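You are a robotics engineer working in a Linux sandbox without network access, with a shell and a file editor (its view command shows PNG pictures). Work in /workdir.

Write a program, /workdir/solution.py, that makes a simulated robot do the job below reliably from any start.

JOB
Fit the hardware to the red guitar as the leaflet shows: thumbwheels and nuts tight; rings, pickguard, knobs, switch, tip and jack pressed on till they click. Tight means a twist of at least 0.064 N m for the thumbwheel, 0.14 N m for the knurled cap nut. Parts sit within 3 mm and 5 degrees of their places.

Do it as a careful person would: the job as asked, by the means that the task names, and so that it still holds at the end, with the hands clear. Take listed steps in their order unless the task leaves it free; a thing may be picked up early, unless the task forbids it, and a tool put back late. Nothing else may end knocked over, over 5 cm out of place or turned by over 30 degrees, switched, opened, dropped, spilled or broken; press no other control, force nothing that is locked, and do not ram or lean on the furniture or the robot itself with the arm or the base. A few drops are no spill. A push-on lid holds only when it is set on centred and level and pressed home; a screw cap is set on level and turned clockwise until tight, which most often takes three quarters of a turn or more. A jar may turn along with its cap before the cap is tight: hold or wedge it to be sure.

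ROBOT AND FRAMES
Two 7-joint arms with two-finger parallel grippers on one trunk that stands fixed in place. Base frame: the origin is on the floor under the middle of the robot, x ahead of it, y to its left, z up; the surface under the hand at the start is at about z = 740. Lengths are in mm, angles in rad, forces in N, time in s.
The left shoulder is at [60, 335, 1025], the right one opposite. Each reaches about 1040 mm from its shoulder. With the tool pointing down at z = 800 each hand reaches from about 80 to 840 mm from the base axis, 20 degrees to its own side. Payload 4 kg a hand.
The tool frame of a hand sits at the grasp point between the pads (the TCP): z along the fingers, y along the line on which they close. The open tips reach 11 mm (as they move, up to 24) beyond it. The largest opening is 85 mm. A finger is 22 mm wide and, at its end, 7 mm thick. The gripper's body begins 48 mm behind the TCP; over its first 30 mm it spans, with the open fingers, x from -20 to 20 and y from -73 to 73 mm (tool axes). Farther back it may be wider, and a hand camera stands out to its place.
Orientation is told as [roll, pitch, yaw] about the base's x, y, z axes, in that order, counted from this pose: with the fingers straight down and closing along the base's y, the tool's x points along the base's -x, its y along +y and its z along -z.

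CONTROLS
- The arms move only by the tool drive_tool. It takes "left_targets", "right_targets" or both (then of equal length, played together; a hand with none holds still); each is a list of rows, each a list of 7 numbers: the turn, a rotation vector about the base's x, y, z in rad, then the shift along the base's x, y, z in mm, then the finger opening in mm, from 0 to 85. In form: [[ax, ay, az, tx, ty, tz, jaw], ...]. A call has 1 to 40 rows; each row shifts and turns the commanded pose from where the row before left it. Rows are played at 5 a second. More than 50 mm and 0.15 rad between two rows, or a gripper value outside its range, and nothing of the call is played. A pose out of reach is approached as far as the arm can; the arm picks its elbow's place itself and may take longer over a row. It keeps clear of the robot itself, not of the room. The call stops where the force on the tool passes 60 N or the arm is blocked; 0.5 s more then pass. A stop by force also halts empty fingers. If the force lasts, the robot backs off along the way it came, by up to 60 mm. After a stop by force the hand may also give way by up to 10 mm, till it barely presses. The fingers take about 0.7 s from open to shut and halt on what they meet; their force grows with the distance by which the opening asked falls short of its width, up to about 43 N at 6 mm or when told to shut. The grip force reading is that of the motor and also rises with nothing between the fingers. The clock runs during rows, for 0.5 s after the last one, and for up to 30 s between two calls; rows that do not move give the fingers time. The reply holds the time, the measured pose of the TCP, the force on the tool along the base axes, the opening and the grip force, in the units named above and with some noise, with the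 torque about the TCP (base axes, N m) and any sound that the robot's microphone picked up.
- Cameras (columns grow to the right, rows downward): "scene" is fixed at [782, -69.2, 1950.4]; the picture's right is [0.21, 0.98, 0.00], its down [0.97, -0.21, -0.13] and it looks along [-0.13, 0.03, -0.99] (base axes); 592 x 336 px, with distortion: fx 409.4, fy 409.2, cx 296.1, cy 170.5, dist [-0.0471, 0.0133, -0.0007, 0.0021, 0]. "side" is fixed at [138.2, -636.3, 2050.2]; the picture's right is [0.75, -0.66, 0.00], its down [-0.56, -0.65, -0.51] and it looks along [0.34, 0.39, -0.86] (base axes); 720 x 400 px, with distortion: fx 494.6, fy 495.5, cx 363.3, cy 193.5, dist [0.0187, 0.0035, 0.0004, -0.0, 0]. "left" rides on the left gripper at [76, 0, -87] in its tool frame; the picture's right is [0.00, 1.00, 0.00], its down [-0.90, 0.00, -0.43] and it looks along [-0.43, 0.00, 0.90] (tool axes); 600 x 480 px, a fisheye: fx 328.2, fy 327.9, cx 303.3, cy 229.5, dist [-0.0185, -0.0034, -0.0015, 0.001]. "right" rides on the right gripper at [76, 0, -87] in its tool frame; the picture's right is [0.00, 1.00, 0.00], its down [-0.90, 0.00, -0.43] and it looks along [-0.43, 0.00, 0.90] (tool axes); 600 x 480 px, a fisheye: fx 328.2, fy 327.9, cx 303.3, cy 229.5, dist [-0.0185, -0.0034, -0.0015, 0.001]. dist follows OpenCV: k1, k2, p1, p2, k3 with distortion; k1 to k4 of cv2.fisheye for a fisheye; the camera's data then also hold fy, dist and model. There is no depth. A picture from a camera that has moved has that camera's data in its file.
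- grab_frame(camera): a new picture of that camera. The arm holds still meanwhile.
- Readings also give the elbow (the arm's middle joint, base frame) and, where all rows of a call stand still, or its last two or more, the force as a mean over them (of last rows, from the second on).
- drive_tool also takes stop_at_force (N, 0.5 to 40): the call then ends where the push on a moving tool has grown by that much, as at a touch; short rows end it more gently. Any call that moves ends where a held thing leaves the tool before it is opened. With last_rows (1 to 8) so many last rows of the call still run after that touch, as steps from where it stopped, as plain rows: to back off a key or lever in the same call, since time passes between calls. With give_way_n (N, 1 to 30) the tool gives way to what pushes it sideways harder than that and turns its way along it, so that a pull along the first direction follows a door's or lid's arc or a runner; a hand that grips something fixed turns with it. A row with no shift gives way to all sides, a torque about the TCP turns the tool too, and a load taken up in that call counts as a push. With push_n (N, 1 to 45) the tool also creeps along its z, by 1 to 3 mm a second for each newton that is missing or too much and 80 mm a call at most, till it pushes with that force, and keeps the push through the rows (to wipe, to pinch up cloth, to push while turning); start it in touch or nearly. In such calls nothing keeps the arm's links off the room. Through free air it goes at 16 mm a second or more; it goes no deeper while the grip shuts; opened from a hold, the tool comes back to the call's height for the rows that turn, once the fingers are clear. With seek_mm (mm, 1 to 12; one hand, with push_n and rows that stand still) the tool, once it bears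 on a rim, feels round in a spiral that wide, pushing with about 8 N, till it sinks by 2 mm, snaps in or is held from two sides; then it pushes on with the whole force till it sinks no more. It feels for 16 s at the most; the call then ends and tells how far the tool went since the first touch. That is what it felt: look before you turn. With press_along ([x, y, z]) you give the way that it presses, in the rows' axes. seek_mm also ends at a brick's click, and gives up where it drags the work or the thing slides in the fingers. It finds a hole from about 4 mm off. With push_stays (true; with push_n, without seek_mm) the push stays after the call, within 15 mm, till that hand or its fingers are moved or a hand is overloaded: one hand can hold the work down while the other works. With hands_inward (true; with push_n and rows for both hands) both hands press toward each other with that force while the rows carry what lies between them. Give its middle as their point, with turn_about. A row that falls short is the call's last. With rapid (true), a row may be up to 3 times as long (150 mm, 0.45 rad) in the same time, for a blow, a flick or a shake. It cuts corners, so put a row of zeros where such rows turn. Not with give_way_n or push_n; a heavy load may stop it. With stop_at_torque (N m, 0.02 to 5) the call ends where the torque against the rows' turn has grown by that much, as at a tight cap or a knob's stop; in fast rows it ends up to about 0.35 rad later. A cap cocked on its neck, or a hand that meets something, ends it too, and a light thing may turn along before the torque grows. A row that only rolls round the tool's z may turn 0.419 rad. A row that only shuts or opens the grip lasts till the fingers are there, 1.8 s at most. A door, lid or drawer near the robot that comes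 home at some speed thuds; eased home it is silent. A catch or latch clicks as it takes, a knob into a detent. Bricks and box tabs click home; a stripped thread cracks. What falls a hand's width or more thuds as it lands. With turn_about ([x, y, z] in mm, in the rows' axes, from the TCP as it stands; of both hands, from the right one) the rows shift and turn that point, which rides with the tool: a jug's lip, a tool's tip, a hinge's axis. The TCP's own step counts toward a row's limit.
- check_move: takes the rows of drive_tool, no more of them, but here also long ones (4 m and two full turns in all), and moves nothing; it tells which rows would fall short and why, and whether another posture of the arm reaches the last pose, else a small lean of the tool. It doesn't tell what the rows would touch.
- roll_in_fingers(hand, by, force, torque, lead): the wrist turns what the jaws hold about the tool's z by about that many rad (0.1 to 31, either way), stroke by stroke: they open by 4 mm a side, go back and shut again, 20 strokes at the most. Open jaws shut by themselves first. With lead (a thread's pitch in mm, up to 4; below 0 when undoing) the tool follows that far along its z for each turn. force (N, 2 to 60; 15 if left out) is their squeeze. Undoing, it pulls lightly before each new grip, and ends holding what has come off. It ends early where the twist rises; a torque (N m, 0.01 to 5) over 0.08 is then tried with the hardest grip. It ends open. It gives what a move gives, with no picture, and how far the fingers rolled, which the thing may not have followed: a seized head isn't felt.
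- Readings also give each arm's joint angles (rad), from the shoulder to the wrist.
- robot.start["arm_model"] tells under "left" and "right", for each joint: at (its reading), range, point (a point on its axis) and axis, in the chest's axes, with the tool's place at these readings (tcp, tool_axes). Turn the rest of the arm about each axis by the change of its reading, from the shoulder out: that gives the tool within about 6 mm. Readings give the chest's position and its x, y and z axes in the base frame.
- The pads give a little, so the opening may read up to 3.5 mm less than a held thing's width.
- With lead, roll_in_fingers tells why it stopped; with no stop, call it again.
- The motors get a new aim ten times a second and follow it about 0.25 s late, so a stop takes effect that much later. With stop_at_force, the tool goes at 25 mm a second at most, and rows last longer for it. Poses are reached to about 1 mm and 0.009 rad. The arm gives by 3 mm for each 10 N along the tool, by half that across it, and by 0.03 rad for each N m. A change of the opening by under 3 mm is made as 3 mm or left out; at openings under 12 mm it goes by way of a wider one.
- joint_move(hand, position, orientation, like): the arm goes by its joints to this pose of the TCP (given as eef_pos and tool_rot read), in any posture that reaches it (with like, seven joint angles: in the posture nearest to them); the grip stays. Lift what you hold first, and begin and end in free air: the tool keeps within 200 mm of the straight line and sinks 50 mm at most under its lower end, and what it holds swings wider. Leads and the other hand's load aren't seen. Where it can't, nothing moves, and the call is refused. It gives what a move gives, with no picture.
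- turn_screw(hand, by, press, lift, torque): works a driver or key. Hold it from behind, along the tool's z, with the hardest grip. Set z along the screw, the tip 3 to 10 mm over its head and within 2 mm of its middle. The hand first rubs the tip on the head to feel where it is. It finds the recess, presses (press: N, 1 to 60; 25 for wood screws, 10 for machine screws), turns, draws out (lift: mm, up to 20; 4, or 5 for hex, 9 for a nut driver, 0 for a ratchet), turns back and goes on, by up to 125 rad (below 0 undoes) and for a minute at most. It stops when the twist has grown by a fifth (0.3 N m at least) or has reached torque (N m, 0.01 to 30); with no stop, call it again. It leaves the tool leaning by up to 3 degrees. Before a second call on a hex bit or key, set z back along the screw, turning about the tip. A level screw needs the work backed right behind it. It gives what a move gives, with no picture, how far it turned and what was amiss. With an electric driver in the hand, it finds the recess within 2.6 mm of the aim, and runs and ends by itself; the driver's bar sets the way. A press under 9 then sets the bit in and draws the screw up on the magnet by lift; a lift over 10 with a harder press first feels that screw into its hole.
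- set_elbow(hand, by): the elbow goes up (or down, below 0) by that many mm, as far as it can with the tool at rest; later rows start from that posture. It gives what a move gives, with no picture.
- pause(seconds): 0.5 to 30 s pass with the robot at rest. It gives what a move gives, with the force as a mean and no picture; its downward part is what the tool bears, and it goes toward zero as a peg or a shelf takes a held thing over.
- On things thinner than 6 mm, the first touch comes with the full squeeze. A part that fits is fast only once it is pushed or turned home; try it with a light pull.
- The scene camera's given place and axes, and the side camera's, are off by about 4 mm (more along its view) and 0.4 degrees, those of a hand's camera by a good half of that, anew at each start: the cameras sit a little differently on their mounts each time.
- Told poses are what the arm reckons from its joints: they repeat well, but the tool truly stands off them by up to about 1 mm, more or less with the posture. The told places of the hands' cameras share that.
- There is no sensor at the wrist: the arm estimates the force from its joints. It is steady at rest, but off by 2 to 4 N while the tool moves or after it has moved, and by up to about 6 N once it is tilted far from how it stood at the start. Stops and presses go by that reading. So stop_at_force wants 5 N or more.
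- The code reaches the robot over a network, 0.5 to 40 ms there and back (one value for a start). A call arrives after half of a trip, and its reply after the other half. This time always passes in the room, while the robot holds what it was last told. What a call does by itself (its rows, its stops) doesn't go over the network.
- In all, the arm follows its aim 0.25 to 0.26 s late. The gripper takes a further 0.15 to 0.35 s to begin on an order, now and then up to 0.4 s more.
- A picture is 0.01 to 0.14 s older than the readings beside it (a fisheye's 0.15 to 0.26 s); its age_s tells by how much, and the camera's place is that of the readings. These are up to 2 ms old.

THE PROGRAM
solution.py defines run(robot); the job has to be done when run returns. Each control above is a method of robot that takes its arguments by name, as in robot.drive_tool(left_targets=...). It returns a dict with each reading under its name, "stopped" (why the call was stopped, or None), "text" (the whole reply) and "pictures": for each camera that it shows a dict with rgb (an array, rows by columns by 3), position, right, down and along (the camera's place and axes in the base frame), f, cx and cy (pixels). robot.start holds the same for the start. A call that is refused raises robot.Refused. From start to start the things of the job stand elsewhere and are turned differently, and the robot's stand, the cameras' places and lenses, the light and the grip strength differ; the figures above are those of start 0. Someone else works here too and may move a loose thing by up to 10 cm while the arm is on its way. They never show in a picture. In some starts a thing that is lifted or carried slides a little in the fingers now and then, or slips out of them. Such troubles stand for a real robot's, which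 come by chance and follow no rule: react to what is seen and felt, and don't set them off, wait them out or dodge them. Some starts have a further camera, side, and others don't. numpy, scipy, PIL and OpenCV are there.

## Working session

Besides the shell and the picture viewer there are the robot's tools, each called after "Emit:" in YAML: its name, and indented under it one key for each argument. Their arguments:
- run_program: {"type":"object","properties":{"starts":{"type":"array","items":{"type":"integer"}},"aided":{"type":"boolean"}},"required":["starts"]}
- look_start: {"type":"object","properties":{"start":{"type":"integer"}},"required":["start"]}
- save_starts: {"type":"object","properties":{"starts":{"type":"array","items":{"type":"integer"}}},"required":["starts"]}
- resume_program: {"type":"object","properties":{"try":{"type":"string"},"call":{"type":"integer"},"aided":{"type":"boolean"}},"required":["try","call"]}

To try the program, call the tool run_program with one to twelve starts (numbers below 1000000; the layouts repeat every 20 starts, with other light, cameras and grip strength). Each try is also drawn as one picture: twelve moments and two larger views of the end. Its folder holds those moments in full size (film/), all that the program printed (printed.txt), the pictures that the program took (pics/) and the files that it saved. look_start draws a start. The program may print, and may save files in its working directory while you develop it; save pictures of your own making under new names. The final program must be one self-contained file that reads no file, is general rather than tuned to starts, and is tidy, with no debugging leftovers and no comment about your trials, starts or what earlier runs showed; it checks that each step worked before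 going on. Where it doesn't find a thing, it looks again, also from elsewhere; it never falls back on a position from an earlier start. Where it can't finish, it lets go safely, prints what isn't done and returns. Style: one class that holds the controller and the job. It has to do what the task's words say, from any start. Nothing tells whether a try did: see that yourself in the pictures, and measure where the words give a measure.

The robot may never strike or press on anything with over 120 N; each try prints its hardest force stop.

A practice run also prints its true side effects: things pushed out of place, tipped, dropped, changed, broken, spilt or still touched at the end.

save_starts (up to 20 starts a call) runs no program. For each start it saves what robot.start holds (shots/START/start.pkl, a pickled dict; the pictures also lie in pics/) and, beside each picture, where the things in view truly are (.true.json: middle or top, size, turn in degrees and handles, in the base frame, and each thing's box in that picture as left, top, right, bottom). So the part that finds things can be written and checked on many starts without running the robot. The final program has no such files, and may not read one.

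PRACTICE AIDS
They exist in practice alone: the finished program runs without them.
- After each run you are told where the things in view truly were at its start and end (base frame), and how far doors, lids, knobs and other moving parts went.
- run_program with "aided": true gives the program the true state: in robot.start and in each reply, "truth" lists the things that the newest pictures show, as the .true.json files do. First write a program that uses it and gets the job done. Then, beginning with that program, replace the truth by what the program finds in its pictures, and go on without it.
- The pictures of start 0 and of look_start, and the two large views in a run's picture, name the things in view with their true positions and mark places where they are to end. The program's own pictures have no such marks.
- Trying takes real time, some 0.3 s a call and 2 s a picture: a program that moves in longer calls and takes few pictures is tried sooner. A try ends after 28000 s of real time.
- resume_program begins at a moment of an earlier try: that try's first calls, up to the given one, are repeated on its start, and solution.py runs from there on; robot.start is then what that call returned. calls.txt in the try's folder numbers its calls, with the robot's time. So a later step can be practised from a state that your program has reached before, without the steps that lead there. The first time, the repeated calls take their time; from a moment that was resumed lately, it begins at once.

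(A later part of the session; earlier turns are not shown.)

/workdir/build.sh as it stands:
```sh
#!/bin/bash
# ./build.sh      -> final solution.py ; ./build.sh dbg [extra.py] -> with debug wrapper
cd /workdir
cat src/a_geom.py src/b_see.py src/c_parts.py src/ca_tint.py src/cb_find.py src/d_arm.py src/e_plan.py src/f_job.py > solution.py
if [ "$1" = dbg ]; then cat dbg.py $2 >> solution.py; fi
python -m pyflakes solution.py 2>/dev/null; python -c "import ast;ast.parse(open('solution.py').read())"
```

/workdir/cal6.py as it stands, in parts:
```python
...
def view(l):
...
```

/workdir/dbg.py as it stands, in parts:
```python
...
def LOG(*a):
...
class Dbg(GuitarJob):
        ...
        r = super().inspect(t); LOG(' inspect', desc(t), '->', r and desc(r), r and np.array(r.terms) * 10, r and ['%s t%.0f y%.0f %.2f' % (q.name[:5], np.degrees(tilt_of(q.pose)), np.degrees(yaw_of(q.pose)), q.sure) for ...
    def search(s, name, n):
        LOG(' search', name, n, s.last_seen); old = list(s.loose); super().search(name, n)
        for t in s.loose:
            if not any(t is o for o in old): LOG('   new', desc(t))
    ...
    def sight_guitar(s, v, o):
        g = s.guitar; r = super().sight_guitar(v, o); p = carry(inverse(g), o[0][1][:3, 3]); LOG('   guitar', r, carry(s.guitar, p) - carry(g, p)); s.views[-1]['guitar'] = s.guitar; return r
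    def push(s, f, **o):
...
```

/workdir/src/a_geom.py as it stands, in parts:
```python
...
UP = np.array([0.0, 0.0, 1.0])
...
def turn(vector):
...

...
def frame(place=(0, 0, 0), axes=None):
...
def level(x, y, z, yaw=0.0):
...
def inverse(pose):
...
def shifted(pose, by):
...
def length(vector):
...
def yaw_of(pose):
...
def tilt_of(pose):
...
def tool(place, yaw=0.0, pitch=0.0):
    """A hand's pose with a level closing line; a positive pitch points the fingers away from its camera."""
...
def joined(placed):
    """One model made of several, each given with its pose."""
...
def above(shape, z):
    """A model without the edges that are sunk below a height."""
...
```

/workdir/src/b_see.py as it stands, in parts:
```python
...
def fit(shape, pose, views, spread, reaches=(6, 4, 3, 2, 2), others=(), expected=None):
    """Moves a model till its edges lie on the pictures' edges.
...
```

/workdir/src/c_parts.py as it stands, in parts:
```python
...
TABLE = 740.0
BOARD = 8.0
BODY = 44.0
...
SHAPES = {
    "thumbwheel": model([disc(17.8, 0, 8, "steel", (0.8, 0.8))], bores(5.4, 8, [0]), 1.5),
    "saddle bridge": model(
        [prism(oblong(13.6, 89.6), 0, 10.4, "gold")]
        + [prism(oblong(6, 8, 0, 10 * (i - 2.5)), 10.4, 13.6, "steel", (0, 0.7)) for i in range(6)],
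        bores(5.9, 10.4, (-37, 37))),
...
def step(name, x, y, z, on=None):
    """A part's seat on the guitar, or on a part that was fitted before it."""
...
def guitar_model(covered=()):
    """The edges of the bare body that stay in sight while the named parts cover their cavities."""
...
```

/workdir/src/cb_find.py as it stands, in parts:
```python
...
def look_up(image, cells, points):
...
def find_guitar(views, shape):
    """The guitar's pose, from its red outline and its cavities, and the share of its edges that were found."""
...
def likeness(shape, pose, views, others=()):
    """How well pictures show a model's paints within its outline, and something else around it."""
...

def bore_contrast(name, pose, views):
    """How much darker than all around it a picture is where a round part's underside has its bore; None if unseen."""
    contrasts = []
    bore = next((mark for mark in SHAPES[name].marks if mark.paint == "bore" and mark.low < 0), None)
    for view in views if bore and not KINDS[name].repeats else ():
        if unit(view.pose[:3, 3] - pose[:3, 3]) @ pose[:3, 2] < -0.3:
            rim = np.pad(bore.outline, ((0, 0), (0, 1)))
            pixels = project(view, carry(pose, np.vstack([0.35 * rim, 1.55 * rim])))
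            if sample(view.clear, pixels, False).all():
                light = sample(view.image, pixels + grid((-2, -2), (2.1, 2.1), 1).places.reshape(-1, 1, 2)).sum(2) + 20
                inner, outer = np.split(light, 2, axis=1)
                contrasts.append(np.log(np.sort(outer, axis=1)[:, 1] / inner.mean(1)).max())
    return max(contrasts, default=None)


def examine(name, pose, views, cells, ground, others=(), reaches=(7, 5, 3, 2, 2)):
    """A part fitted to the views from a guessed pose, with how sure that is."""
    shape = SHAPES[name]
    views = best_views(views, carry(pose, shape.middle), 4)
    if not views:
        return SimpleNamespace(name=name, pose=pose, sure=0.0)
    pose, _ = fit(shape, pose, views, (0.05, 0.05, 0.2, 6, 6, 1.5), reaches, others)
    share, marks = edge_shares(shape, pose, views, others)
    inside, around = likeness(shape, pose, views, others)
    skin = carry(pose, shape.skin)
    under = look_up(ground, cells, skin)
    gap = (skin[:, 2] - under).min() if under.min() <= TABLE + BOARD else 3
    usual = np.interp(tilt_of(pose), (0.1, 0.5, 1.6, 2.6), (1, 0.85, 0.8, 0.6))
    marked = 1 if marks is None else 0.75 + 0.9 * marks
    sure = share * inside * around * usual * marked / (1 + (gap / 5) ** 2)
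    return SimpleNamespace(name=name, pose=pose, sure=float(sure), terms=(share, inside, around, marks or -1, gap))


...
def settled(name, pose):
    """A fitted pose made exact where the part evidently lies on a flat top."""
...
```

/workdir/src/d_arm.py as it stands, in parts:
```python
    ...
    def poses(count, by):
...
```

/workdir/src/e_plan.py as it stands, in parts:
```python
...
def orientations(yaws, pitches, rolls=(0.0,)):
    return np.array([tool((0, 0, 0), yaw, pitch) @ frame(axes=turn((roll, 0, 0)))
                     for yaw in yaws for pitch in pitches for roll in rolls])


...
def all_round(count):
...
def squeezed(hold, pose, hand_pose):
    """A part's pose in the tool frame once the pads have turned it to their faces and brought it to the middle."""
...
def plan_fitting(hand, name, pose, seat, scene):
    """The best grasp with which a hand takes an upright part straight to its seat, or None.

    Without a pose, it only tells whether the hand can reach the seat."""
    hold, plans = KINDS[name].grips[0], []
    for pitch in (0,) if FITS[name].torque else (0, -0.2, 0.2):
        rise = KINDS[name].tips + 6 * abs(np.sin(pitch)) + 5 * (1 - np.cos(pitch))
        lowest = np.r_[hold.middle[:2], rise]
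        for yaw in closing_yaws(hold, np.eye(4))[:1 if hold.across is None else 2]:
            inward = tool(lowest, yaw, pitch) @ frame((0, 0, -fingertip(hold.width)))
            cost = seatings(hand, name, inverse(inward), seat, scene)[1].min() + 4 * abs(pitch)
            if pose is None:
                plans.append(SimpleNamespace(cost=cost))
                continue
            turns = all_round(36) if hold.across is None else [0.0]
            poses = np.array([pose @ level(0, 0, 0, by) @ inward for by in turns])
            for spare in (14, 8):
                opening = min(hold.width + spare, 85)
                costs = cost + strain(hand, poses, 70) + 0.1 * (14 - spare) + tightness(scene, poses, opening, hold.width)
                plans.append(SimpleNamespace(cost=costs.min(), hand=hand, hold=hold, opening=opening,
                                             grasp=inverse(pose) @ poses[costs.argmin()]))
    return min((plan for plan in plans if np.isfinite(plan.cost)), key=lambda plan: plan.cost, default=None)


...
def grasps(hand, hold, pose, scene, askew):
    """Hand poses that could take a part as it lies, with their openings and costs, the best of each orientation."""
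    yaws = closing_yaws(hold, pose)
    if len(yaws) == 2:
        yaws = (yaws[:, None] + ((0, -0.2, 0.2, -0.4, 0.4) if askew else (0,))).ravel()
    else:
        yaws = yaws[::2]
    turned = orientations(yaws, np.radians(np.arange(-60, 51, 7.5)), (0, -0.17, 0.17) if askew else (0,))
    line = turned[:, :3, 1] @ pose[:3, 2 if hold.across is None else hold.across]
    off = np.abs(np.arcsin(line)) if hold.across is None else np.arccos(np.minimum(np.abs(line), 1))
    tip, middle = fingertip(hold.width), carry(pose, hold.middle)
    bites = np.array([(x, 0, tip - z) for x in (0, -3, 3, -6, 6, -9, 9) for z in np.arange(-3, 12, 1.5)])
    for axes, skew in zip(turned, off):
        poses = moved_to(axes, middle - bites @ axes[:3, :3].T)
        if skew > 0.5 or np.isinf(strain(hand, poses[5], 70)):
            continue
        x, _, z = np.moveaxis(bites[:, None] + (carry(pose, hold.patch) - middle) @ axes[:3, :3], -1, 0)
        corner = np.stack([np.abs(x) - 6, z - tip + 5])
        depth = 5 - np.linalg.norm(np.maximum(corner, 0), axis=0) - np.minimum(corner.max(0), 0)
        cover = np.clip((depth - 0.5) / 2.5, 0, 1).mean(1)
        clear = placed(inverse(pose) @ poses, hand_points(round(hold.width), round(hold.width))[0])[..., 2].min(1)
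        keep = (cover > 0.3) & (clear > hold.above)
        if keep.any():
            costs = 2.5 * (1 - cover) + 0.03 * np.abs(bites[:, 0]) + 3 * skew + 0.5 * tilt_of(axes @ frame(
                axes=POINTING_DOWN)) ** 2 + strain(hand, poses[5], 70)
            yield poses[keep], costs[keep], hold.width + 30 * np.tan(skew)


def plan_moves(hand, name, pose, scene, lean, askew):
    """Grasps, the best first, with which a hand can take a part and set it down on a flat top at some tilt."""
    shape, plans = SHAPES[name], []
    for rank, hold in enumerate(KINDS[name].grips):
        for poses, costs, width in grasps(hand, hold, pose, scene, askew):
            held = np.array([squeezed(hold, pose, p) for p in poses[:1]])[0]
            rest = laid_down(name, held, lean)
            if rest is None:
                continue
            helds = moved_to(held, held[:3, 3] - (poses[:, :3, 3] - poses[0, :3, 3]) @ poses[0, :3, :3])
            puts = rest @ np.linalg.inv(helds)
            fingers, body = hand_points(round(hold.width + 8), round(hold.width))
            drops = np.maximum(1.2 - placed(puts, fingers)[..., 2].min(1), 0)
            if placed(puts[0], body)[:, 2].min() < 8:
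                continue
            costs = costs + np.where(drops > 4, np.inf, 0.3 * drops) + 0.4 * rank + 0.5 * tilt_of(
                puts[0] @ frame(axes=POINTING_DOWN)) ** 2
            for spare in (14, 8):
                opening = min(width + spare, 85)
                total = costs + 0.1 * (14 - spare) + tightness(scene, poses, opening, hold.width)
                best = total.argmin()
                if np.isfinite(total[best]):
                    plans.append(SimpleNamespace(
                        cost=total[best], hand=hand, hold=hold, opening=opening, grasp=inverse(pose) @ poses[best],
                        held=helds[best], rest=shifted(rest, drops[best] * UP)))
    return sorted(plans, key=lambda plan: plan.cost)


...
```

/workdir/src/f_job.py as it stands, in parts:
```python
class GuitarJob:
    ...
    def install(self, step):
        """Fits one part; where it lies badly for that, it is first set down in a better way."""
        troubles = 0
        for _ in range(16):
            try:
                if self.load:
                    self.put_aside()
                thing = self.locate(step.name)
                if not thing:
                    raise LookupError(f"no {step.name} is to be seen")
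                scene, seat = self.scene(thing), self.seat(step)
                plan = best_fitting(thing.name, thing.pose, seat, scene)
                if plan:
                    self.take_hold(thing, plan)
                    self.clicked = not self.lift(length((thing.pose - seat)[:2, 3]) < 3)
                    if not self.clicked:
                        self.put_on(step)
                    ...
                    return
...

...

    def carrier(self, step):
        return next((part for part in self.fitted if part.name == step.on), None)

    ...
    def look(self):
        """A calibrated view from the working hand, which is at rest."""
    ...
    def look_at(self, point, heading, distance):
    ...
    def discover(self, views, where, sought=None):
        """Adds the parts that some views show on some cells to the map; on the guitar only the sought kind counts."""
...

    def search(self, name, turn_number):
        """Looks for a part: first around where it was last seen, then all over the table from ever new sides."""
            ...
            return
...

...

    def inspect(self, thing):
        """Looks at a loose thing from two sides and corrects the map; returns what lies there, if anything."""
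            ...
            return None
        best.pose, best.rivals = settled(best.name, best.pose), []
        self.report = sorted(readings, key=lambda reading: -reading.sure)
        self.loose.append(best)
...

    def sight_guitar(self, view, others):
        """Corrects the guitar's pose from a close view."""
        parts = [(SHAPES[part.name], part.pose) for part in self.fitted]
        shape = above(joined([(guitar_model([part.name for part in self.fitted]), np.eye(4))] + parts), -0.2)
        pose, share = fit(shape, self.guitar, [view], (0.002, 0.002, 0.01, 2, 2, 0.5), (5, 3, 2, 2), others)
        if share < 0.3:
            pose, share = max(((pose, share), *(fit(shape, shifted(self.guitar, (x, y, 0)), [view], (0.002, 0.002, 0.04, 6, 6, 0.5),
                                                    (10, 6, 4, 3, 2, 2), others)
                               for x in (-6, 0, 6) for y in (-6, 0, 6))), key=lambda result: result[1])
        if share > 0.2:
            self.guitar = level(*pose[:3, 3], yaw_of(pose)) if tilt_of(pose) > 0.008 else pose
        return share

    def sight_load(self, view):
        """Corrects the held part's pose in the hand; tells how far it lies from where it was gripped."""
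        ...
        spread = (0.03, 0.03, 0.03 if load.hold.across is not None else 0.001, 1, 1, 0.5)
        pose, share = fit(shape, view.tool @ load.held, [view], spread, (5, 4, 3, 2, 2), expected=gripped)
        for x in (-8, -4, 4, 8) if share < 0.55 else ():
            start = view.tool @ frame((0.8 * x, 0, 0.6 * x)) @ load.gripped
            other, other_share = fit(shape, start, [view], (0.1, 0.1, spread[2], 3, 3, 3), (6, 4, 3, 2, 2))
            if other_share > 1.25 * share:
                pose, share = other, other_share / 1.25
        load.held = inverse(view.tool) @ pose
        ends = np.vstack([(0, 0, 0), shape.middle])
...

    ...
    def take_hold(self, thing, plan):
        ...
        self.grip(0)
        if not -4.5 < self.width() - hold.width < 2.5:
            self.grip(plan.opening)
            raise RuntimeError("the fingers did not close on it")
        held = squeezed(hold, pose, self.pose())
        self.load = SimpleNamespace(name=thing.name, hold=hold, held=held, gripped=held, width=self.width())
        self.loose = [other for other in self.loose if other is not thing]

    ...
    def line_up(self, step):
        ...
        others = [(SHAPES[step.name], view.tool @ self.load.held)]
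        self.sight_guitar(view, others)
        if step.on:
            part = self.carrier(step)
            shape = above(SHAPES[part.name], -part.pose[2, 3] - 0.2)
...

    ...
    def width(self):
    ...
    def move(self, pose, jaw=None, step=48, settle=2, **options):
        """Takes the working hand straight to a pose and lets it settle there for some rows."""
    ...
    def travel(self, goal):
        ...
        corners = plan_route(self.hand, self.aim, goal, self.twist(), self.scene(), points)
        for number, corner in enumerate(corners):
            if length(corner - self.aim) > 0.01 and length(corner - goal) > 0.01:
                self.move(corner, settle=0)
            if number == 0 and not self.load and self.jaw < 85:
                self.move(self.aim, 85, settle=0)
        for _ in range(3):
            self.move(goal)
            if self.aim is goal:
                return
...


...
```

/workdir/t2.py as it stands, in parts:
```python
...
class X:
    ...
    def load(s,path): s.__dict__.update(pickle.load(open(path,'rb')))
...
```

View /tmp/b.png

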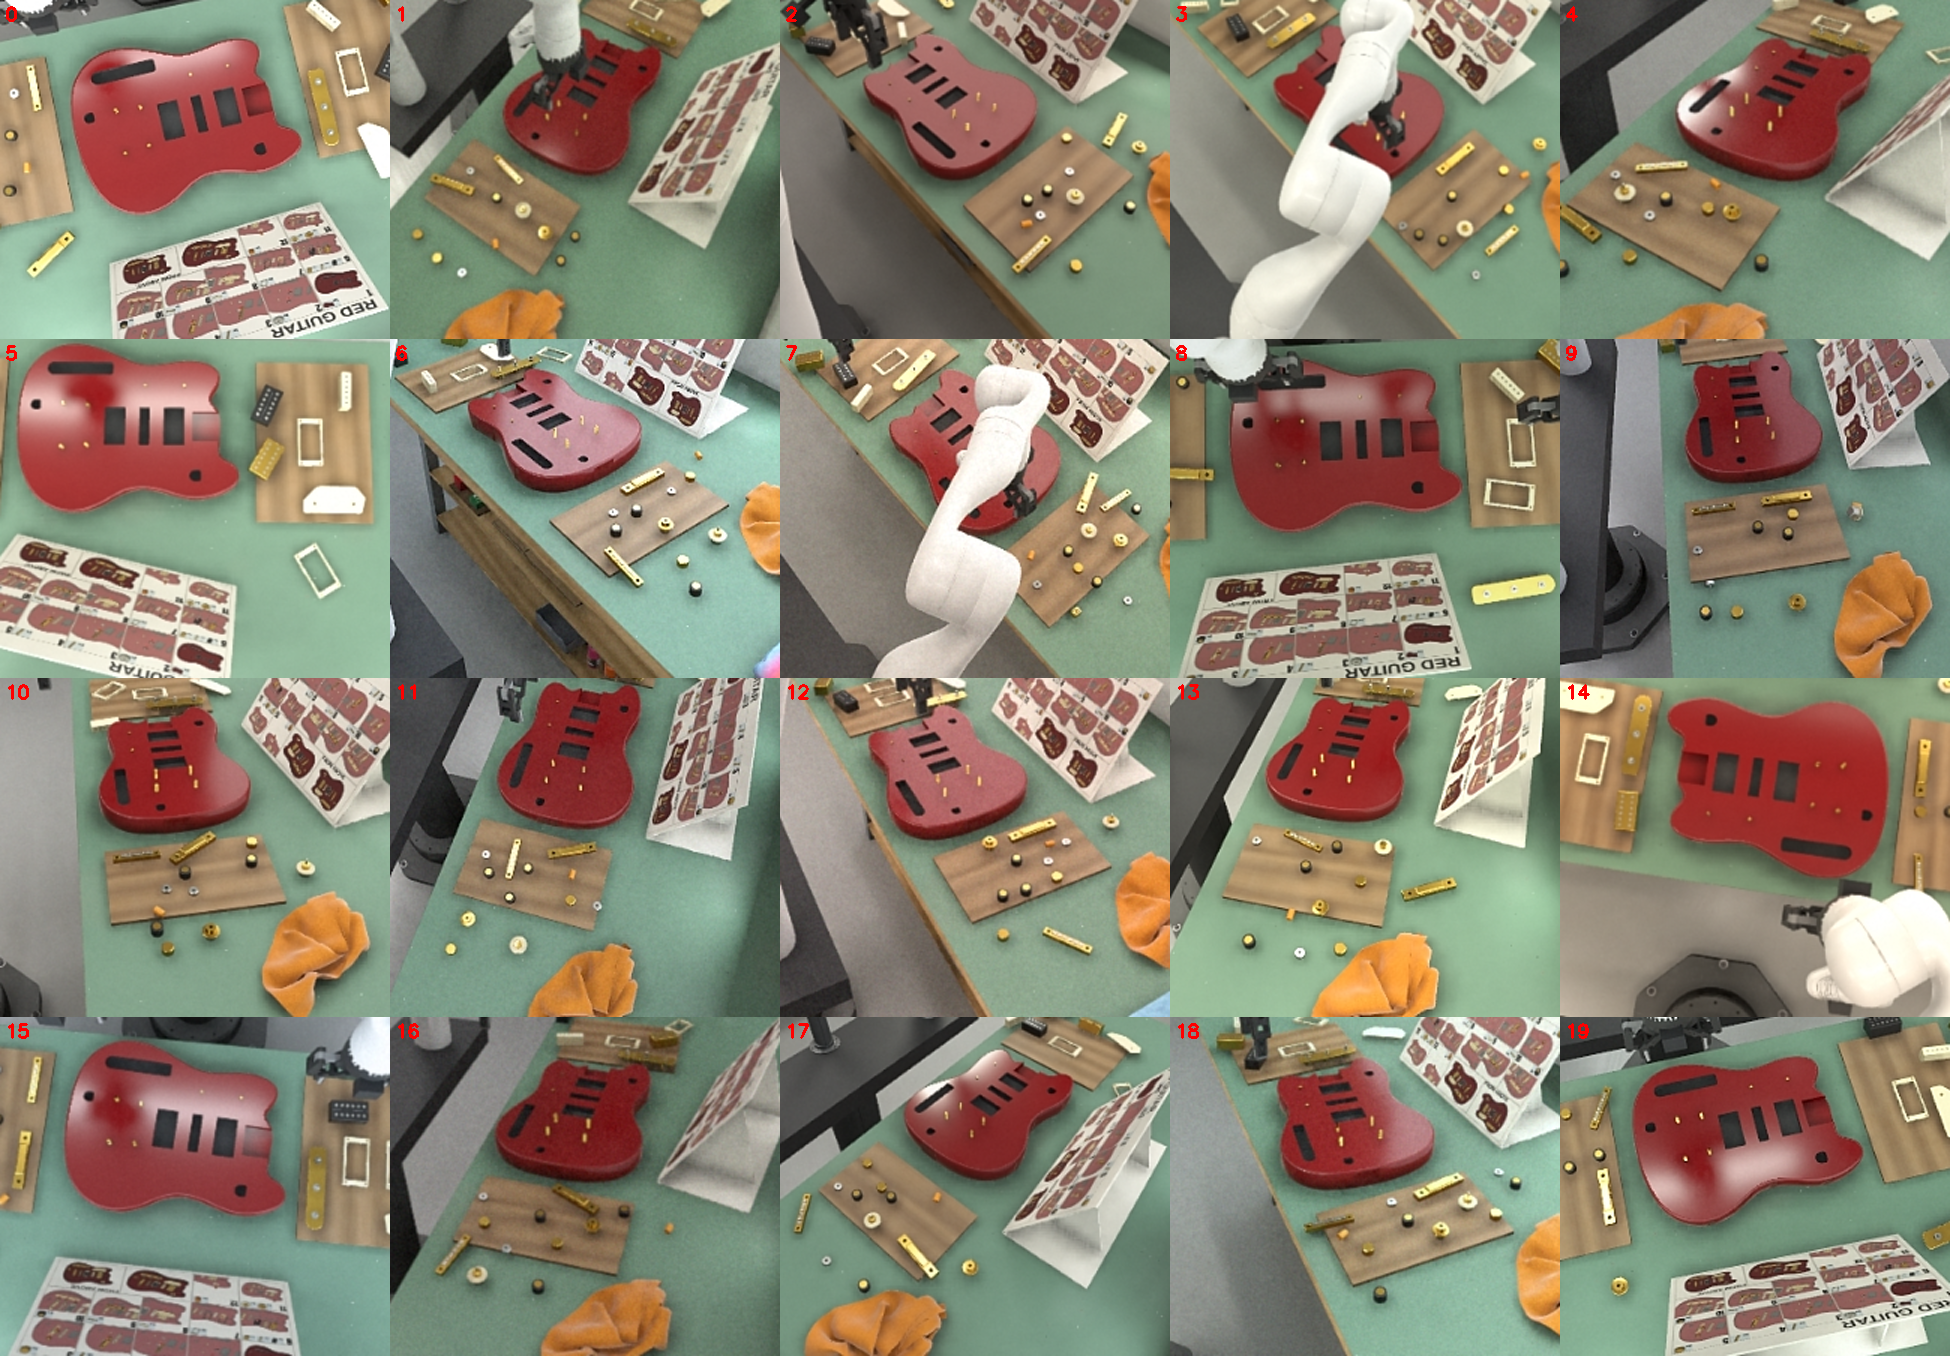

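View /tmp/a.png

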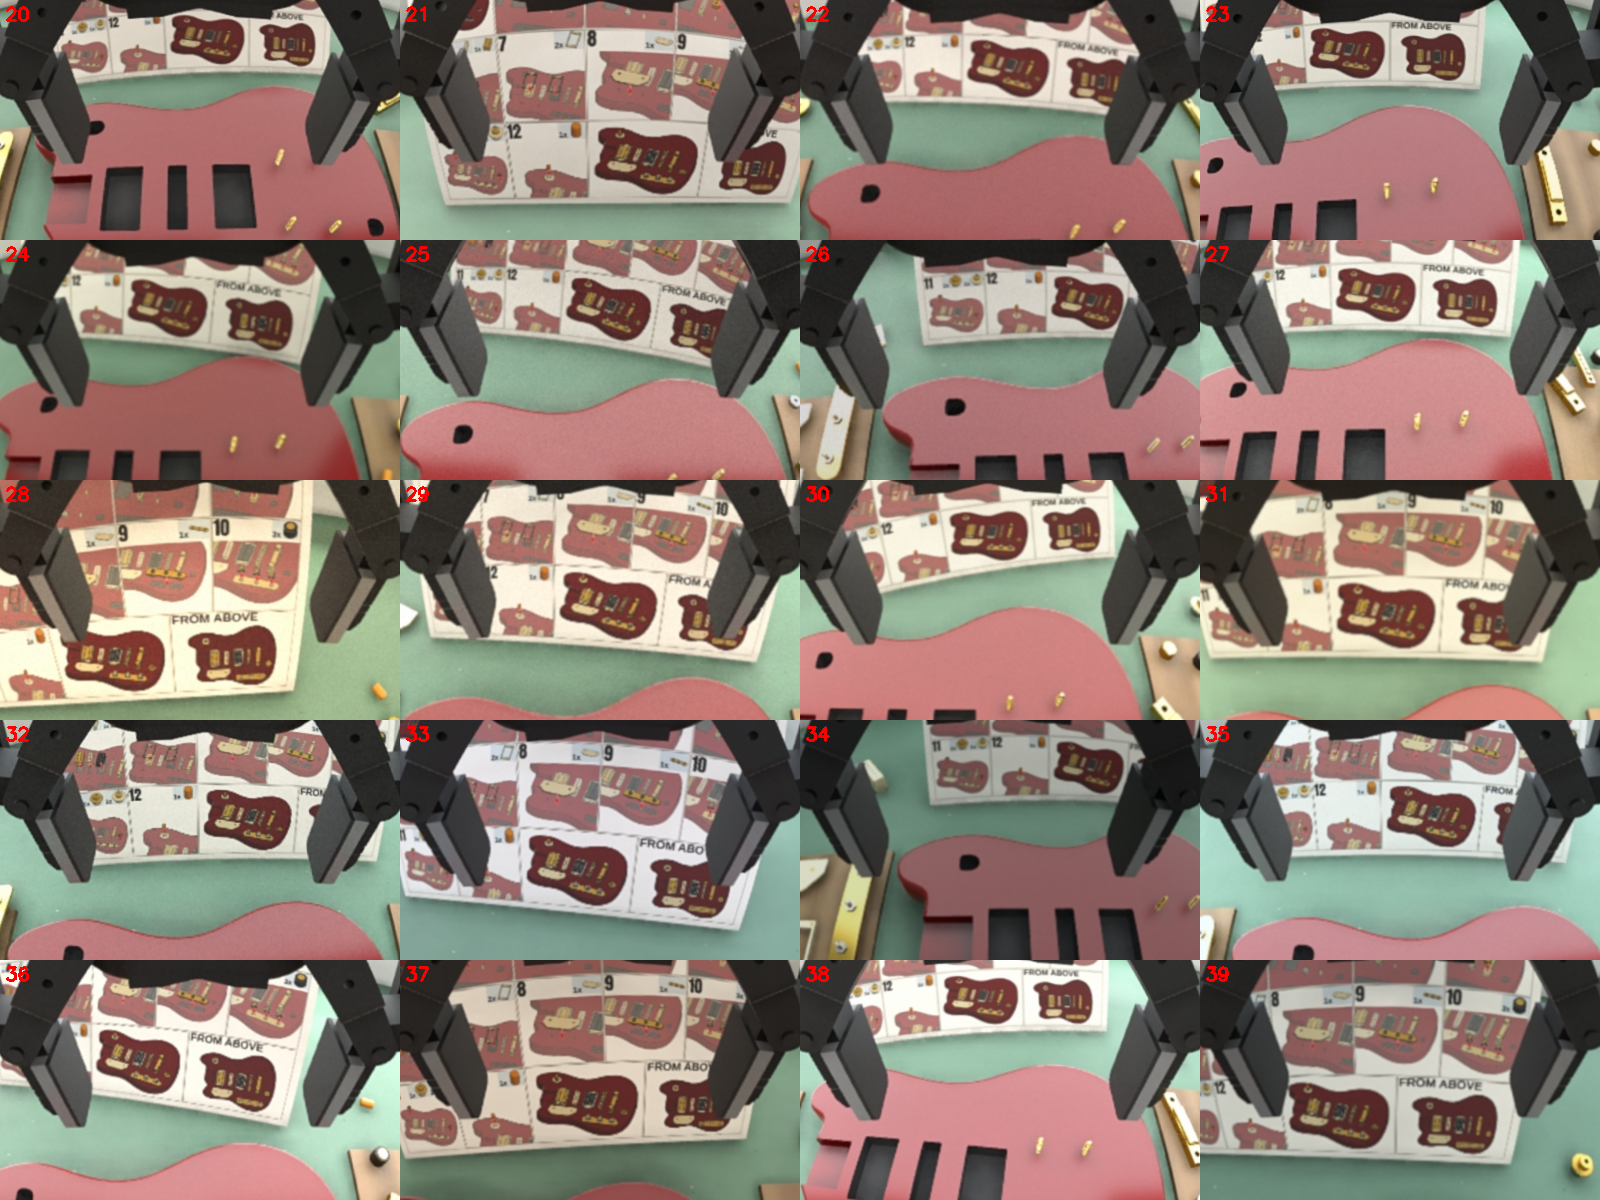

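```bash
cd /workdir
python - <<'E'
import re
def sub(f,a,b,n=1):
    s=open(f).read(); assert s.count(a)>=1,(f,a); assert n==0 or s.count(a)==n,(f,a,s.count(a)); open(f,'w').write(s.replace(a,b))
F='src/cb_find.py'
sub(F,'''    under = look_up(ground, cells, skin)
    gap = (skin[:, 2] - under).min() if under.min() <= TABLE + BOARD else 3
''','''    under = look_up(ground, cells, skin + np.array([(4, 4, 0), (4, -4, 0), (-4, 4, 0), (-4, -4, 0)])[:, None])
    gap = max((under.min(0) - skin[:, 2]).max(), (skin[:, 2] - under.max(0)).min(), 0)
    gap = gap if under.min() <= TABLE + BOARD else 3
''')
sub(F,'''def bore_contrast(name, pose, views):
    """How much darker than all around it a picture is where a round part's underside has its bore; None if unseen."""
    contrasts = []
''','''def bore_odds(name, pose, views):
    """What it says for a round part's pose that views of its underside do or don't show the dark bore."""
    contrasts = []
''')
sub(F,'''    return max(contrasts, default=None)
''','''    return np.interp(max(contrasts), (0.06, 0.16), (0.5, 2.5)) if contrasts else 1.0
''')
F='src/e_plan.py'
sub(F,'''    return np.array([tool((0, 0, 0), yaw, pitch) @ frame(axes=turn((roll, 0, 0)))
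''','''    return np.array([level(0, 0, 0, yaw) @ frame(axes=turn((roll, 0, 0))) @ tool((0, 0, 0), 0, pitch)
''')
sub(F,'''    turned = orientations(yaws, np.radians(np.arange(-60, 51, 7.5)), (0, -0.17, 0.17) if askew else (0,))
''','''    slope = 0 if hold.across is None else min(abs(np.arcsin(np.clip(pose[2, hold.across], -1, 1))), 0.5)
    rolls = {0, *((slope, -slope) if slope > 0.05 else ()), *((0.17, -0.17) if askew else ())}
    turned = orientations(yaws, np.radians(np.arange(-60, 51, 7.5)), sorted(rolls))
''')
sub(F,'''                plans.append(SimpleNamespace(cost=costs.min(), hand=hand, hold=hold, opening=opening,
                                             grasp=inverse(pose) @ poses[costs.argmin()]))''',
'''                plans.append(SimpleNamespace(cost=costs.min(), hand=hand, hold=hold, opening=opening, width=hold.width,
                                             grasp=inverse(pose) @ poses[costs.argmin()]))''')
sub(F,'''                        cost=total[best], hand=hand, hold=hold, opening=opening, grasp=inverse(pose) @ poses[best],
                        held=helds[best], rest=shifted(rest, drops[best] * UP)))''',
'''                        cost=total[best], hand=hand, hold=hold, opening=opening, width=width,
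                        grasp=inverse(pose) @ poses[best], held=helds[best], rest=shifted(rest, drops[best] * UP)))''')
F='src/f_job.py'
s=open(F).read()
a=s.index('    def search(self'); b=s.index('    def inspect(self')
s=s[:a]+'''    def search_near(self, name, heading):
        """Looks for a part around the place where it was last seen."""
        middle, self.last_seen = self.last_seen, None
        views = [self.look_at(middle, heading + by, 260) for by in all_round(3)]
        self.discover(views, np.linalg.norm(self.cells.places - middle[:2], axis=2) < 170, name)

    def search_table(self, name, heading, afresh):
        """Looks for a part all over the table, and perhaps maps all loose parts anew."""
        places = ((0, 100), (-130, 300), (-130, 480), (20, 480), (170, 480), (170, 300), (20, 300))
        points = [self.guitar[:3, 3] + (x, side * y, -BODY) for side in (-1, 1) for x, y in places]
        views = [self.look_at(point, heading + number, 280) for number, point in enumerate(points)]
        if afresh:
            self.loose = []
        self.discover(views, True, name)

    def locate(self, name):
        """A loose part of a kind, seen from close by; a missing one is looked for from ever new sides."""
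        def may_be(thing):
            return any(reading.name == name and reading.sure > 0.6 * thing.sure for reading in [thing] + thing.rivals)

        for number in range(6):
            if self.last_seen is not None and number % 3 < 2:
                self.search_near(name, 1.0 * number)
            elif number:
                self.search_table(name, 2.0 * number, number > 3)
            while doubted := list(filter(may_be, self.loose)):
                thing = self.inspect(max(doubted, key=lambda thing: thing.sure * (thing.name == name)))
                if thing and thing.name == name:
                    return thing
        raise LookupError(f"no {name} is to be seen")

'''+s[b:]
open(F,'w').write(s)
sub(F,'''                if not thing:
                    raise LookupError(f"no {step.name} is to be seen")
''','')
sub(F,'''        best.pose, best.rivals = settled(best.name, best.pose), []
''','''        best = max((reading for reading in readings if reading.name == best.name),
                   key=lambda reading: reading.sure * bore_odds(reading.name, reading.pose, views))
        best.pose, best.rivals = settled(best.name, best.pose), []
''')
sub(F,'''        pose, share = fit(shape, view.tool @ load.held, [view], spread, (5, 4, 3, 2, 2), expected=gripped)
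        for x in (-8, -4, 4, 8) if share < 0.55 else ():
            start = view.tool @ frame((0.8 * x, 0, 0.6 * x)) @ load.gripped
            other, other_share = fit(shape, start, [view], (0.1, 0.1, spread[2], 3, 3, 3), (6, 4, 3, 2, 2))
            if other_share > 1.25 * share:
                pose, share = other, other_share / 1.25
''','''        fits = [fit(shape, view.tool @ load.held, [view], spread, (5, 4, 3, 2, 2), expected=gripped)]
        fits += [fit(shape, view.tool @ frame((x, 0, z)) @ load.gripped, [view], (0.1, 0.1, spread[2], 3, 3, 3))
                 for x, z in ((-6, -5), (-3, -2), (0, 4), (3, 2), (6, 5))]
        merits = [share * np.prod(np.add(likeness(shape, pose, [view]), (0.1, 0.2))) for pose, share in fits]
        merits[0] *= 1.2
        pose, share = fits[np.argmax(merits)]
''')
sub(F,'''        if not -4.5 < self.width() - hold.width < 2.5:
''','''        if not hold.width - 4.5 < self.width() < plan.width + 2.5:
''')
sub(F,'''        held = squeezed(hold, pose, self.pose())
''','''        held = squeezed(hold, pose, self.pose()) if self.width() < hold.width + 2.5 else inverse(self.pose()) @ pose
''')
sub(F,'''        self.sight_guitar(view, others)
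        if step.on:
''','''        if not self.sight_guitar(view, others):
            self.move(shifted(self.aim, 160 * UP))
            guitar, share = find_guitar([self.look()], self.guitar_shape())
            self.guitar = guitar if share > 0.35 else self.guitar
            raise RuntimeError("the guitar is no longer where it was seen")
        if step.on:
''')
a=open(F).read(); i=a.index('    def sight_guitar('); j=a.index('    def sight_load(')
a=a[:i]+'''    def sight_guitar(self, view, others):
        """Corrects the guitar's pose from a close view; tells whether the view shows it there."""
        shape = self.guitar_shape()
        pose, share = fit(shape, self.guitar, [view], (0.002, 0.002, 0.01, 2, 2, 0.5), (5, 3, 2, 2), others)
        if share < 0.3:
            starts = [shifted(self.guitar, (x, y, 0)) for x in (-6, 0, 6) for y in (-6, 0, 6)]
            pose, share = max((fit(shape, start, [view], (0.002, 0.002, 0.04, 6, 6, 0.5), (10, 6, 4, 3, 2, 2), others)
                               for start in starts), key=lambda result: result[1])
        if share > 0.25:
            self.guitar = level(*pose[:3, 3], yaw_of(pose)) if tilt_of(pose) > 0.008 else pose
        return share > 0.25

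'''+a[j:]
open(F,'w').write(a)
sub(F,'''    def carrier(self, step):''','''    def guitar_shape(self):
        """A model of the guitar with what has been fitted to it."""
        bare = guitar_model([part.name for part in self.fitted])
        return above(joined([(bare, np.eye(4))] + [(SHAPES[part.name], part.pose) for part in self.fitted]), -0.2)

    def carrier(self, step):''')
sub(F,'''        for number, corner in enumerate(corners):
            if length(corner - self.aim) > 0.01 and length(corner - goal) > 0.01:
                self.move(corner, settle=0)
''','''        step = 28 if self.load else 48
        for number, corner in enumerate(corners):
            if length(corner - self.aim) > 0.01 and length(corner - goal) > 0.01:
                self.move(corner, step=step, settle=0)
''')
sub(F,'''            self.move(goal)
''','''            self.move(goal, step=step)
''')
F='dbg.py'
sub(F,'''    def search(s, name, n):
        LOG(' search', name, n, s.last_seen); old = list(s.loose); super().search(name, n)
''','''    def discover(s, views, where, name=None):
        if name is None: return super().discover(views, where)
        LOG(' search', name, len(views)); old = list(s.loose); super().discover(views, where, name)
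''')
E
grep -n "def fit" -A3 src/b_see.py; cat p1.py; ./build.sh dbg
```

```text
115:def fit(shape, pose, views, spread, reaches=(6, 4, 3, 2, 2), others=(), expected=None):
116-    """Moves a model till its edges lie on the pictures' edges.
117-
118-    spread says how far the pose may lie from the expected one: three turns and three shifts along the
import os; os.environ['OMP_NUM_THREADS']=os.environ['OPENBLAS_NUM_THREADS']='1'
from dev import *
import sys,time
from multiprocessing import Pool
cv2.setNumThreads(1)
def pitch(T): return np.degrees(np.arctan2(-T[2,0],-T[2,2]))
def job(s):
    G,cells,ground,clutter,things=pickle.load(open('v/found%d.pkl'%s,'rb'))
    J=GuitarJob(SimpleNamespace(start={})); J.guitar,J.cells,J.table,J.clutter=G,cells,ground,clutter
    for r in things:
        t=r[0]; t.pose=settled(t.name,t.pose); J.loose.append(t); J.clutter[shadow(cells,t.name,t.pose,10)&(clutter<790)]=0
    return J
def one(s):
    J=job(s); out=[]; t0=time.time()
    for st in STEPS:
        c=[t for t in J.loose if t.name==st.name]
        if not c: out.append('%s:MISSING'%st.name); J.fitted.append(SimpleNamespace(name=st.name,pose=inverse(J.guitar)@J.seat(st))); continue
        t=max(c,key=lambda t:t.sure); o=''
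        for i in range(5):
            sc=J.scene(t); p=best_fitting(t.name,t.pose,J.seat(st),sc)
            if p:
                pp=pitch(t.pose@p.grasp)
                if o or abs(pp)>1 or p.cost>1.5: o+=' fit %s p%.0f c%.1f'%(p.hand[0],pp,p.cost)
                break
            p=plan_staging(t.name,t.pose,J.seat(st),sc,0)
            if not p: o+=' t%.0f NOPLAN'%np.degrees(tilt_of(t.pose)); break
            o+=' [t%.0f %s p%.0f>%.0f c%.1f z%d]'%(np.degrees(tilt_of(t.pose)),p.hand[0],pitch(t.pose@p.grasp),pitch(p.spot@inverse(p.held)),p.cost,carry(p.spot,SHAPES[t.name].skin)[:,2].min())
            t.pose=settled(t.name,p.spot)
        else: o+=' LOOP'
        if o: out.append(st.name.split()[0][:5]+st.name.split()[-1][-2:]+o)
        J.loose=[x for x in J.loose if x is not t]; J.fitted.append(SimpleNamespace(name=st.name,pose=inverse(J.guitar)@J.seat(st)))
    return '%d %.0fs '%(s,time.time()-t0)+' | '.join(out)
if __name__=='__main__':
    for o in Pool(2).imap(one,list(map(int,sys.argv[1:])) or range(20,40)): print(o,flush=True)
```

```bash
cd /workdir && cat o7.py | head -40; time python o7.py 2>&1 | tail -40
```

```text
import os; os.environ['OMP_NUM_THREADS']=os.environ['OPENBLAS_NUM_THREADS']='1'
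from dev import *
import sys,time
from collections import Counter
from multiprocessing import Pool
cv2.setNumThreads(1)
gm=guitar_model()
def one(s):
    V,T=survey(s); V=V[2:]; t=time.time()
    G,q=find_guitar([V[0]],gm)
    cells=grid(G[:2,3]-(300,740),G[:2,3]+(460,740),2)
    ground,clutter,free=find_ground(V,cells,G)
    body=fill(np.zeros(cells.shape),cells,carry(G,np.pad(GUITAR_OUTLINE,((0,0),(0,1)))),1)
    free=free&(cv2.dilate(body,np.ones((5,5)))==0)
    things=find_parts(V,list(SHAPES),cells,ground,free)
    pickle.dump((G,cells,ground,clutter,things),open('v/found%d.pkl'%s,'wb'))
    c=Counter(r[0].name for r in things)
    out='%d %.0fs miss %s extra %s'%(s,time.time()-t,[n for n in KINDS if c[n]<KINDS[n].count],[(n,[round(r[0].sure,2) for r in things if r[0].name==n]) for n in KINDS if c[n]>KINDS[n].count])
    out+=' low %s'%[(r[0].name,round(r[0].sure,2)) for r in things if r[0].sure<.25]+' lying %s'%[(r[0].name,round(np.degrees(tilt_of(r[0].pose)))) for r in things if tilt_of(r[0].pose)>.5 and 'tip' not in r[0].name]
    for x in T[1:]:
        n=x['name'].replace('knurled ','')
        r=min(things,key=lambda r:length(carry(r[0].pose,SHAPES[r[0].name].middle)-x['centre'])); b=r[0]
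        e=carry(b.pose,SHAPES[b.name].middle)-x['centre']; ti=np.degrees(tilt_of(b.pose))
        if b.name!=n or length(e)>3.5 or abs(ti-x['tilt'])>7: out+='\n     %s tilt %d -> %s %s tilt %.0f %s'%(n,x['tilt'],b.name,e.round(),ti,[(q.name[:6],round(np.degrees(tilt_of(q.pose))),round(float(q.sure),2)) for q in r[:4]])
    return out
for o in Pool(2).imap(one,list(map(int,sys.argv[1:])) or range(20,40)): print(o,flush=True)
20 10s miss [] extra [] low [] lying []
21 15s miss [] extra [] low [] lying []
22 10s miss [] extra [] low [] lying []
23 11s miss [] extra [] low [] lying []
24 8s miss [] extra [] low [] lying []
25 9s miss [] extra [] low [('switch tip', 0.25)] lying []
26 10s miss [] extra [] low [] lying []
27 11s miss [] extra [] low [] lying [('cap nut', 89)]
28 11s miss [] extra [] low [] lying []
29 11s miss [] extra [] low [('switch', 0.23), ('switch tip', 0.16), ('thumbwheel', 0.18)] lying [('switch', 127), ('thumbwheel', 50)]
     thumbwheel tilt 90 -> thumbwheel [-2.  2.  4.] tilt 50 [('thumbw', 50, 0.18), ('thumbw', 89, 0.15), ('thumbw', 91, 0.15), ('thumbw', 130, 0.14)]
30 12s miss [] extra [] low [] lying [('slim pickup', 89)]
31 11s miss [] extra [] low [] lying []
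32 11s miss [] extra [] low [] lying []
33 12s miss [] extra [] low [] lying []
34 10s miss [] extra [] low [] lying []
35 14s miss ['jack'] extra [] low [('switch tip', 0.18)] lying []
36 13s miss [] extra [] low [] lying []
37 11s miss [] extra [] low [] lying []
38 12s miss [] extra [] low [] lying []
39 9s miss [] extra [] low [] lying []
real	2m2.824s
user	3m51.296s
sys	0m2.918s
```

```bash
cd /workdir && time python p1.py 2>&1 | cut -c1-420; sed -i 's/r = super().sight_guitar(v, o); p/r = super().sight_guitar(v, o); r = r and fit(s.guitar_shape(), s.guitar, [v], (1e-4,) * 6, (2,), o)[1]; p/' dbg.py; ./build.sh dbg; rm -f resume.json
```

```text
20 3s tailpar [t3 r p-38>-38 c2.3 z748] fit r p-0 c0.0 | caput [t0 r p-23>-23 c0.9 z748] fit r p-0 c0.2 | slimup fit l p-11 c0.9 | twin-up fit l p-11 c1.0 | pickung fit l p-11 c1.3 | pickgrd [t9 l p-30>-36 c0.7 z748] fit l p-0 c0.3 | switcch [t0 r p0>0 c0.4 z740] fit l p-11 c1.0 | switcip [t90 r p45>-45 c2.0 z740] fit l p-11 c1.3
21 2s coverup fit l p11 c1.1 | twin-up [t10 l p23>33 c1.0 z740] fit l p-0 c0.0 | pickgrd [t13 l p-7>-1 c0.6 z740] fit l p-0 c0.0 | switcip [t90 r p30>-60 c2.1 z748] fit r p-0 c0.3
22 3s tailpar fit r p-11 c1.1 | coverup [t8 l p8>-1 c0.4 z740] fit l p-0 c0.0 | contrte [t2 l p-22>-21 c1.5 z748] fit l p-0 c0.0 | jackck fit r p-11 c1.1 | switcch [t0 r p0>-0 c0.4 z748] fit l p-11 c0.8 | switcip [t90 r p30>-60 c2.0 z740] fit l p-0 c0.4
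23 5s saddlge [t4 r p-0>-0 c1.0 z740] fit r p-0 c0.1 | caput [t0 r p-15>-15 c0.8 z748] fit r p-0 c0.2 | caput [t27 r p-15>12 c1.1 z740] fit r p-0 c0.0 | coverup [t17 l p-8>-8 c0.5 z748] fit l p-0 c0.1 | pickung [t5 l p7>3 c1.2 z740] fit l p-0 c0.3 | pickgrd [t11 l p-7>-14 c1.0 z748] fit l p-0 c0.3 | jackck [t0 r p-30>-30 c0.7 z748] fit r p-0 c0.0 | switcch [t0 r p-0>-0 c0.4 z740] fit l p-0 c0.2 | switcip [t90 r p-7>-
24 5s tailpar [t0 r p-0>1 c2.4 z740] fit r p-0 c0.0 | coverup [t16 l p-0>1 c0.3 z740] fit l p-0 c0.0 | twin-up [t7 l p8>1 c0.4 z740] fit l p-0 c0.1 | pickung [t0 l p-30>-30 c2.7 z748] fit l p-0 c0.4 | pickgrd [t9 l p-0>-5 c0.4 z748] fit l p-0 c0.2 | controb fit r p-11 c0.9 | switcch [t0 r p-0>0 c0.4 z740] fit l p-0 c0.3 | switcip [t90 r p30>-60 c3.6 z740] fit l p-0 c0.6
25 3s pickung [t0 l p-15>-15 c2.0 z748] fit l p-0 c0.3 | contrte fit l p11 c1.4 | switcch [t0 r p-7>-8 c0.5 z740] fit l p-0 c0.1 | switcip [t90 r p-23>-23 c0.7 z748] [t90 r p30>-60 c2.4 z740] fit l p-0 c0.4
26 2s saddlge [t9 r p-7>2 c1.1 z740] fit r p-0 c0.0 | pickung [t0 l p-30>-30 c3.2 z748] fit l p-0 c0.6 | switcch fit r p-11 c1.2 | switcip [t90 r p-30>-30 c1.6 z748] [t90 r p30>-60 c2.1 z740] fit l p-0 c0.8
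27 5s thumbel [t0 r p0>-0 c0.9 z748] fit l p-0 c0.6 | saddlge [t9 r p-15>-24 c1.6 z740] fit r p-0 c0.2 | tailpar [t3 r p-15>-15 c1.2 z740] fit r p-0 c0.1 | caput [t90 r p30>-60 c1.6 z741] fit r p-0 c0.0 | coverup [t8 l p0>5 c0.3 z740] fit l p-0 c0.0 | pickgrd [t0 l p-45>-45 c1.9 z748] fit l p-0 c0.2 | controb fit r p-11 c1.2 | switcch [t0 r p-7>-8 c0.4 z748] fit l p-0 c0.5 | switcip [t90 r p30>-60 c3.2 z740] fit l p-
28 2s switcch fit r p-11 c1.0 | switcip [t90 r p-0>-0 c0.0 z740] [t90 r p30>-60 c2.1 z740] fit r p-11 c1.3
29 4s thumbel [t50 r p-0>-50 c1.9 z740] fit r p-0 c0.0 | coverup fit r p-11 c1.2 | pickgrd fit l p11 c1.2 | switcch [t127 r p8>-53 c1.3 z748] [t67 r p30>-37 c0.8 z748] fit r p-11 c1.0 | switcip [t90 r p0>-0 c0.0 z748] [t90 r p30>-60 c2.2 z748] fit r p-11 c1.3
30 3s slimup [t90 l p7>7 c1.9 z748] [t90 l p30>-60 c2.5 z748] fit l p-0 c0.0 | pickgrd [t11 l p-15>-21 c0.5 z748] fit l p-0 c0.2 | switcch [t0 r p-22>-23 c0.6 z748] fit l p-0 c0.3 | switcip [t90 r p30>-60 c2.0 z748] fit l p-0 c0.6
31 1s saddlge fit r p11 c0.8 | pickung [t7 l p0>-6 c1.4 z740] fit l p-0 c0.3 | pickgrd fit l p-11 c0.9 | switcch fit r p-11 c0.9 | switcip [t90 r p30>-60 c2.0 z748] fit r p-11 c1.3
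32 3s coverup [t7 l p7>1 c0.3 z740] fit l p-0 c0.0 | pickgrd [t9 l p-15>-20 c0.2 z748] fit l p-0 c0.3 | switcch fit r p-11 c0.9 | switcip [t90 r p0>-0 c0.0 z748] [t90 r p30>-60 c2.0 z748] fit r p-11 c1.2
33 1s slimup fit l p11 c1.0 | switcip [t90 r p30>-60 c1.3 z740] fit r p-11 c1.2
34 5s saddlge [t4 r p0>0 c1.0 z748] fit r p-0 c0.0 | tailpar [t4 r p0>-0 c0.8 z748] fit r p-0 c0.1 | caput [t0 r p-15>-15 c0.8 z748] fit r p-0 c0.0 | slimup [t0 l p-38>-37 c2.0 z748] fit l p-0 c0.2 | twin-up fit l p-11 c0.9 | pickung fit l p-11 c1.2 | switcch [t0 r p-30>-30 c0.7 z748] fit l p-11 c0.9 | switcip [t90 r p-7>-7 c2.8 z740] [t90 r p30>-60 c2.1 z740] fit l p-11 c1.3
35 2s pickgrd [t12 l p-0>7 c0.6 z748] fit l p-0 c0.3 | jack:MISSING | switcch fit r p-11 c0.9 | switcip [t90 r p30>-60 c3.7 z748] fit r p-11 c1.2
36 4s saddlge [t5 r p-0>5 c1.2 z741] fit r p-0 c0.0 | pickung [t8 l p8>-0 c1.5 z748] fit l p-0 c0.3 | contrte [t2 l p0>0 c0.1 z748] fit l p11 c1.2 | switcch [t0 r p-0>0 c0.4 z748] fit l p-0 c0.1 | switcip [t90 r p-15>-15 c0.7 z748] [t90 r p30>-60 c2.3 z748] fit l p-0 c0.4
37 4s saddlge [t4 r p7>8 c1.1 z740] fit r p-0 c0.0 | coverup [t20 l p-0>-1 c0.3 z740] fit l p-0 c0.0 | slimup fit l p11 c1.0 | pickgrd [t11 l p-8>-1 c0.0 z748] fit l p-0 c0.3 | contrte [t5 l p7>3 c0.0 z740] fit l p-0 c0.0 | switcch [t0 r p0>0 c0.4 z748] fit l p-0 c0.1 | switcip [t90 r p30>-60 c2.0 z748] fit l p-0 c0.4
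38 4s thumbel [t0 r p-22>-23 c1.4 z748] fit r p-0 c0.0 | tailpar [t3 r p-0>0 c0.9 z748] fit r p-0 c0.0 | caput [t0 r p-23>-22 c0.8 z748] fit r p-0 c0.0 | pickung [t5 l p-7>-3 c1.5 z740] fit l p-0 c0.4 | pickgrd [t0 l p-30>-30 c0.8 z748] fit l p-0 c0.2 | controb [t0 r p-30>-30 c1.0 z748] fit r p-0 c0.0 | switcch [t0 r p-15>-15 c0.5 z740] fit l p-11 c0.9 | switcip [t90 r p30>-60 c2.1 z740] fit l p-11 c1.2
39 1s twin-up [t16 l p37>38 c1.2 z740] fit l p-0 c0.0 | switcip [t90 r p30>-60 c2.7 z748] fit r p-11 c1.3
real	0m32.320s
user	1m2.166s
sys	0m0.486s
```

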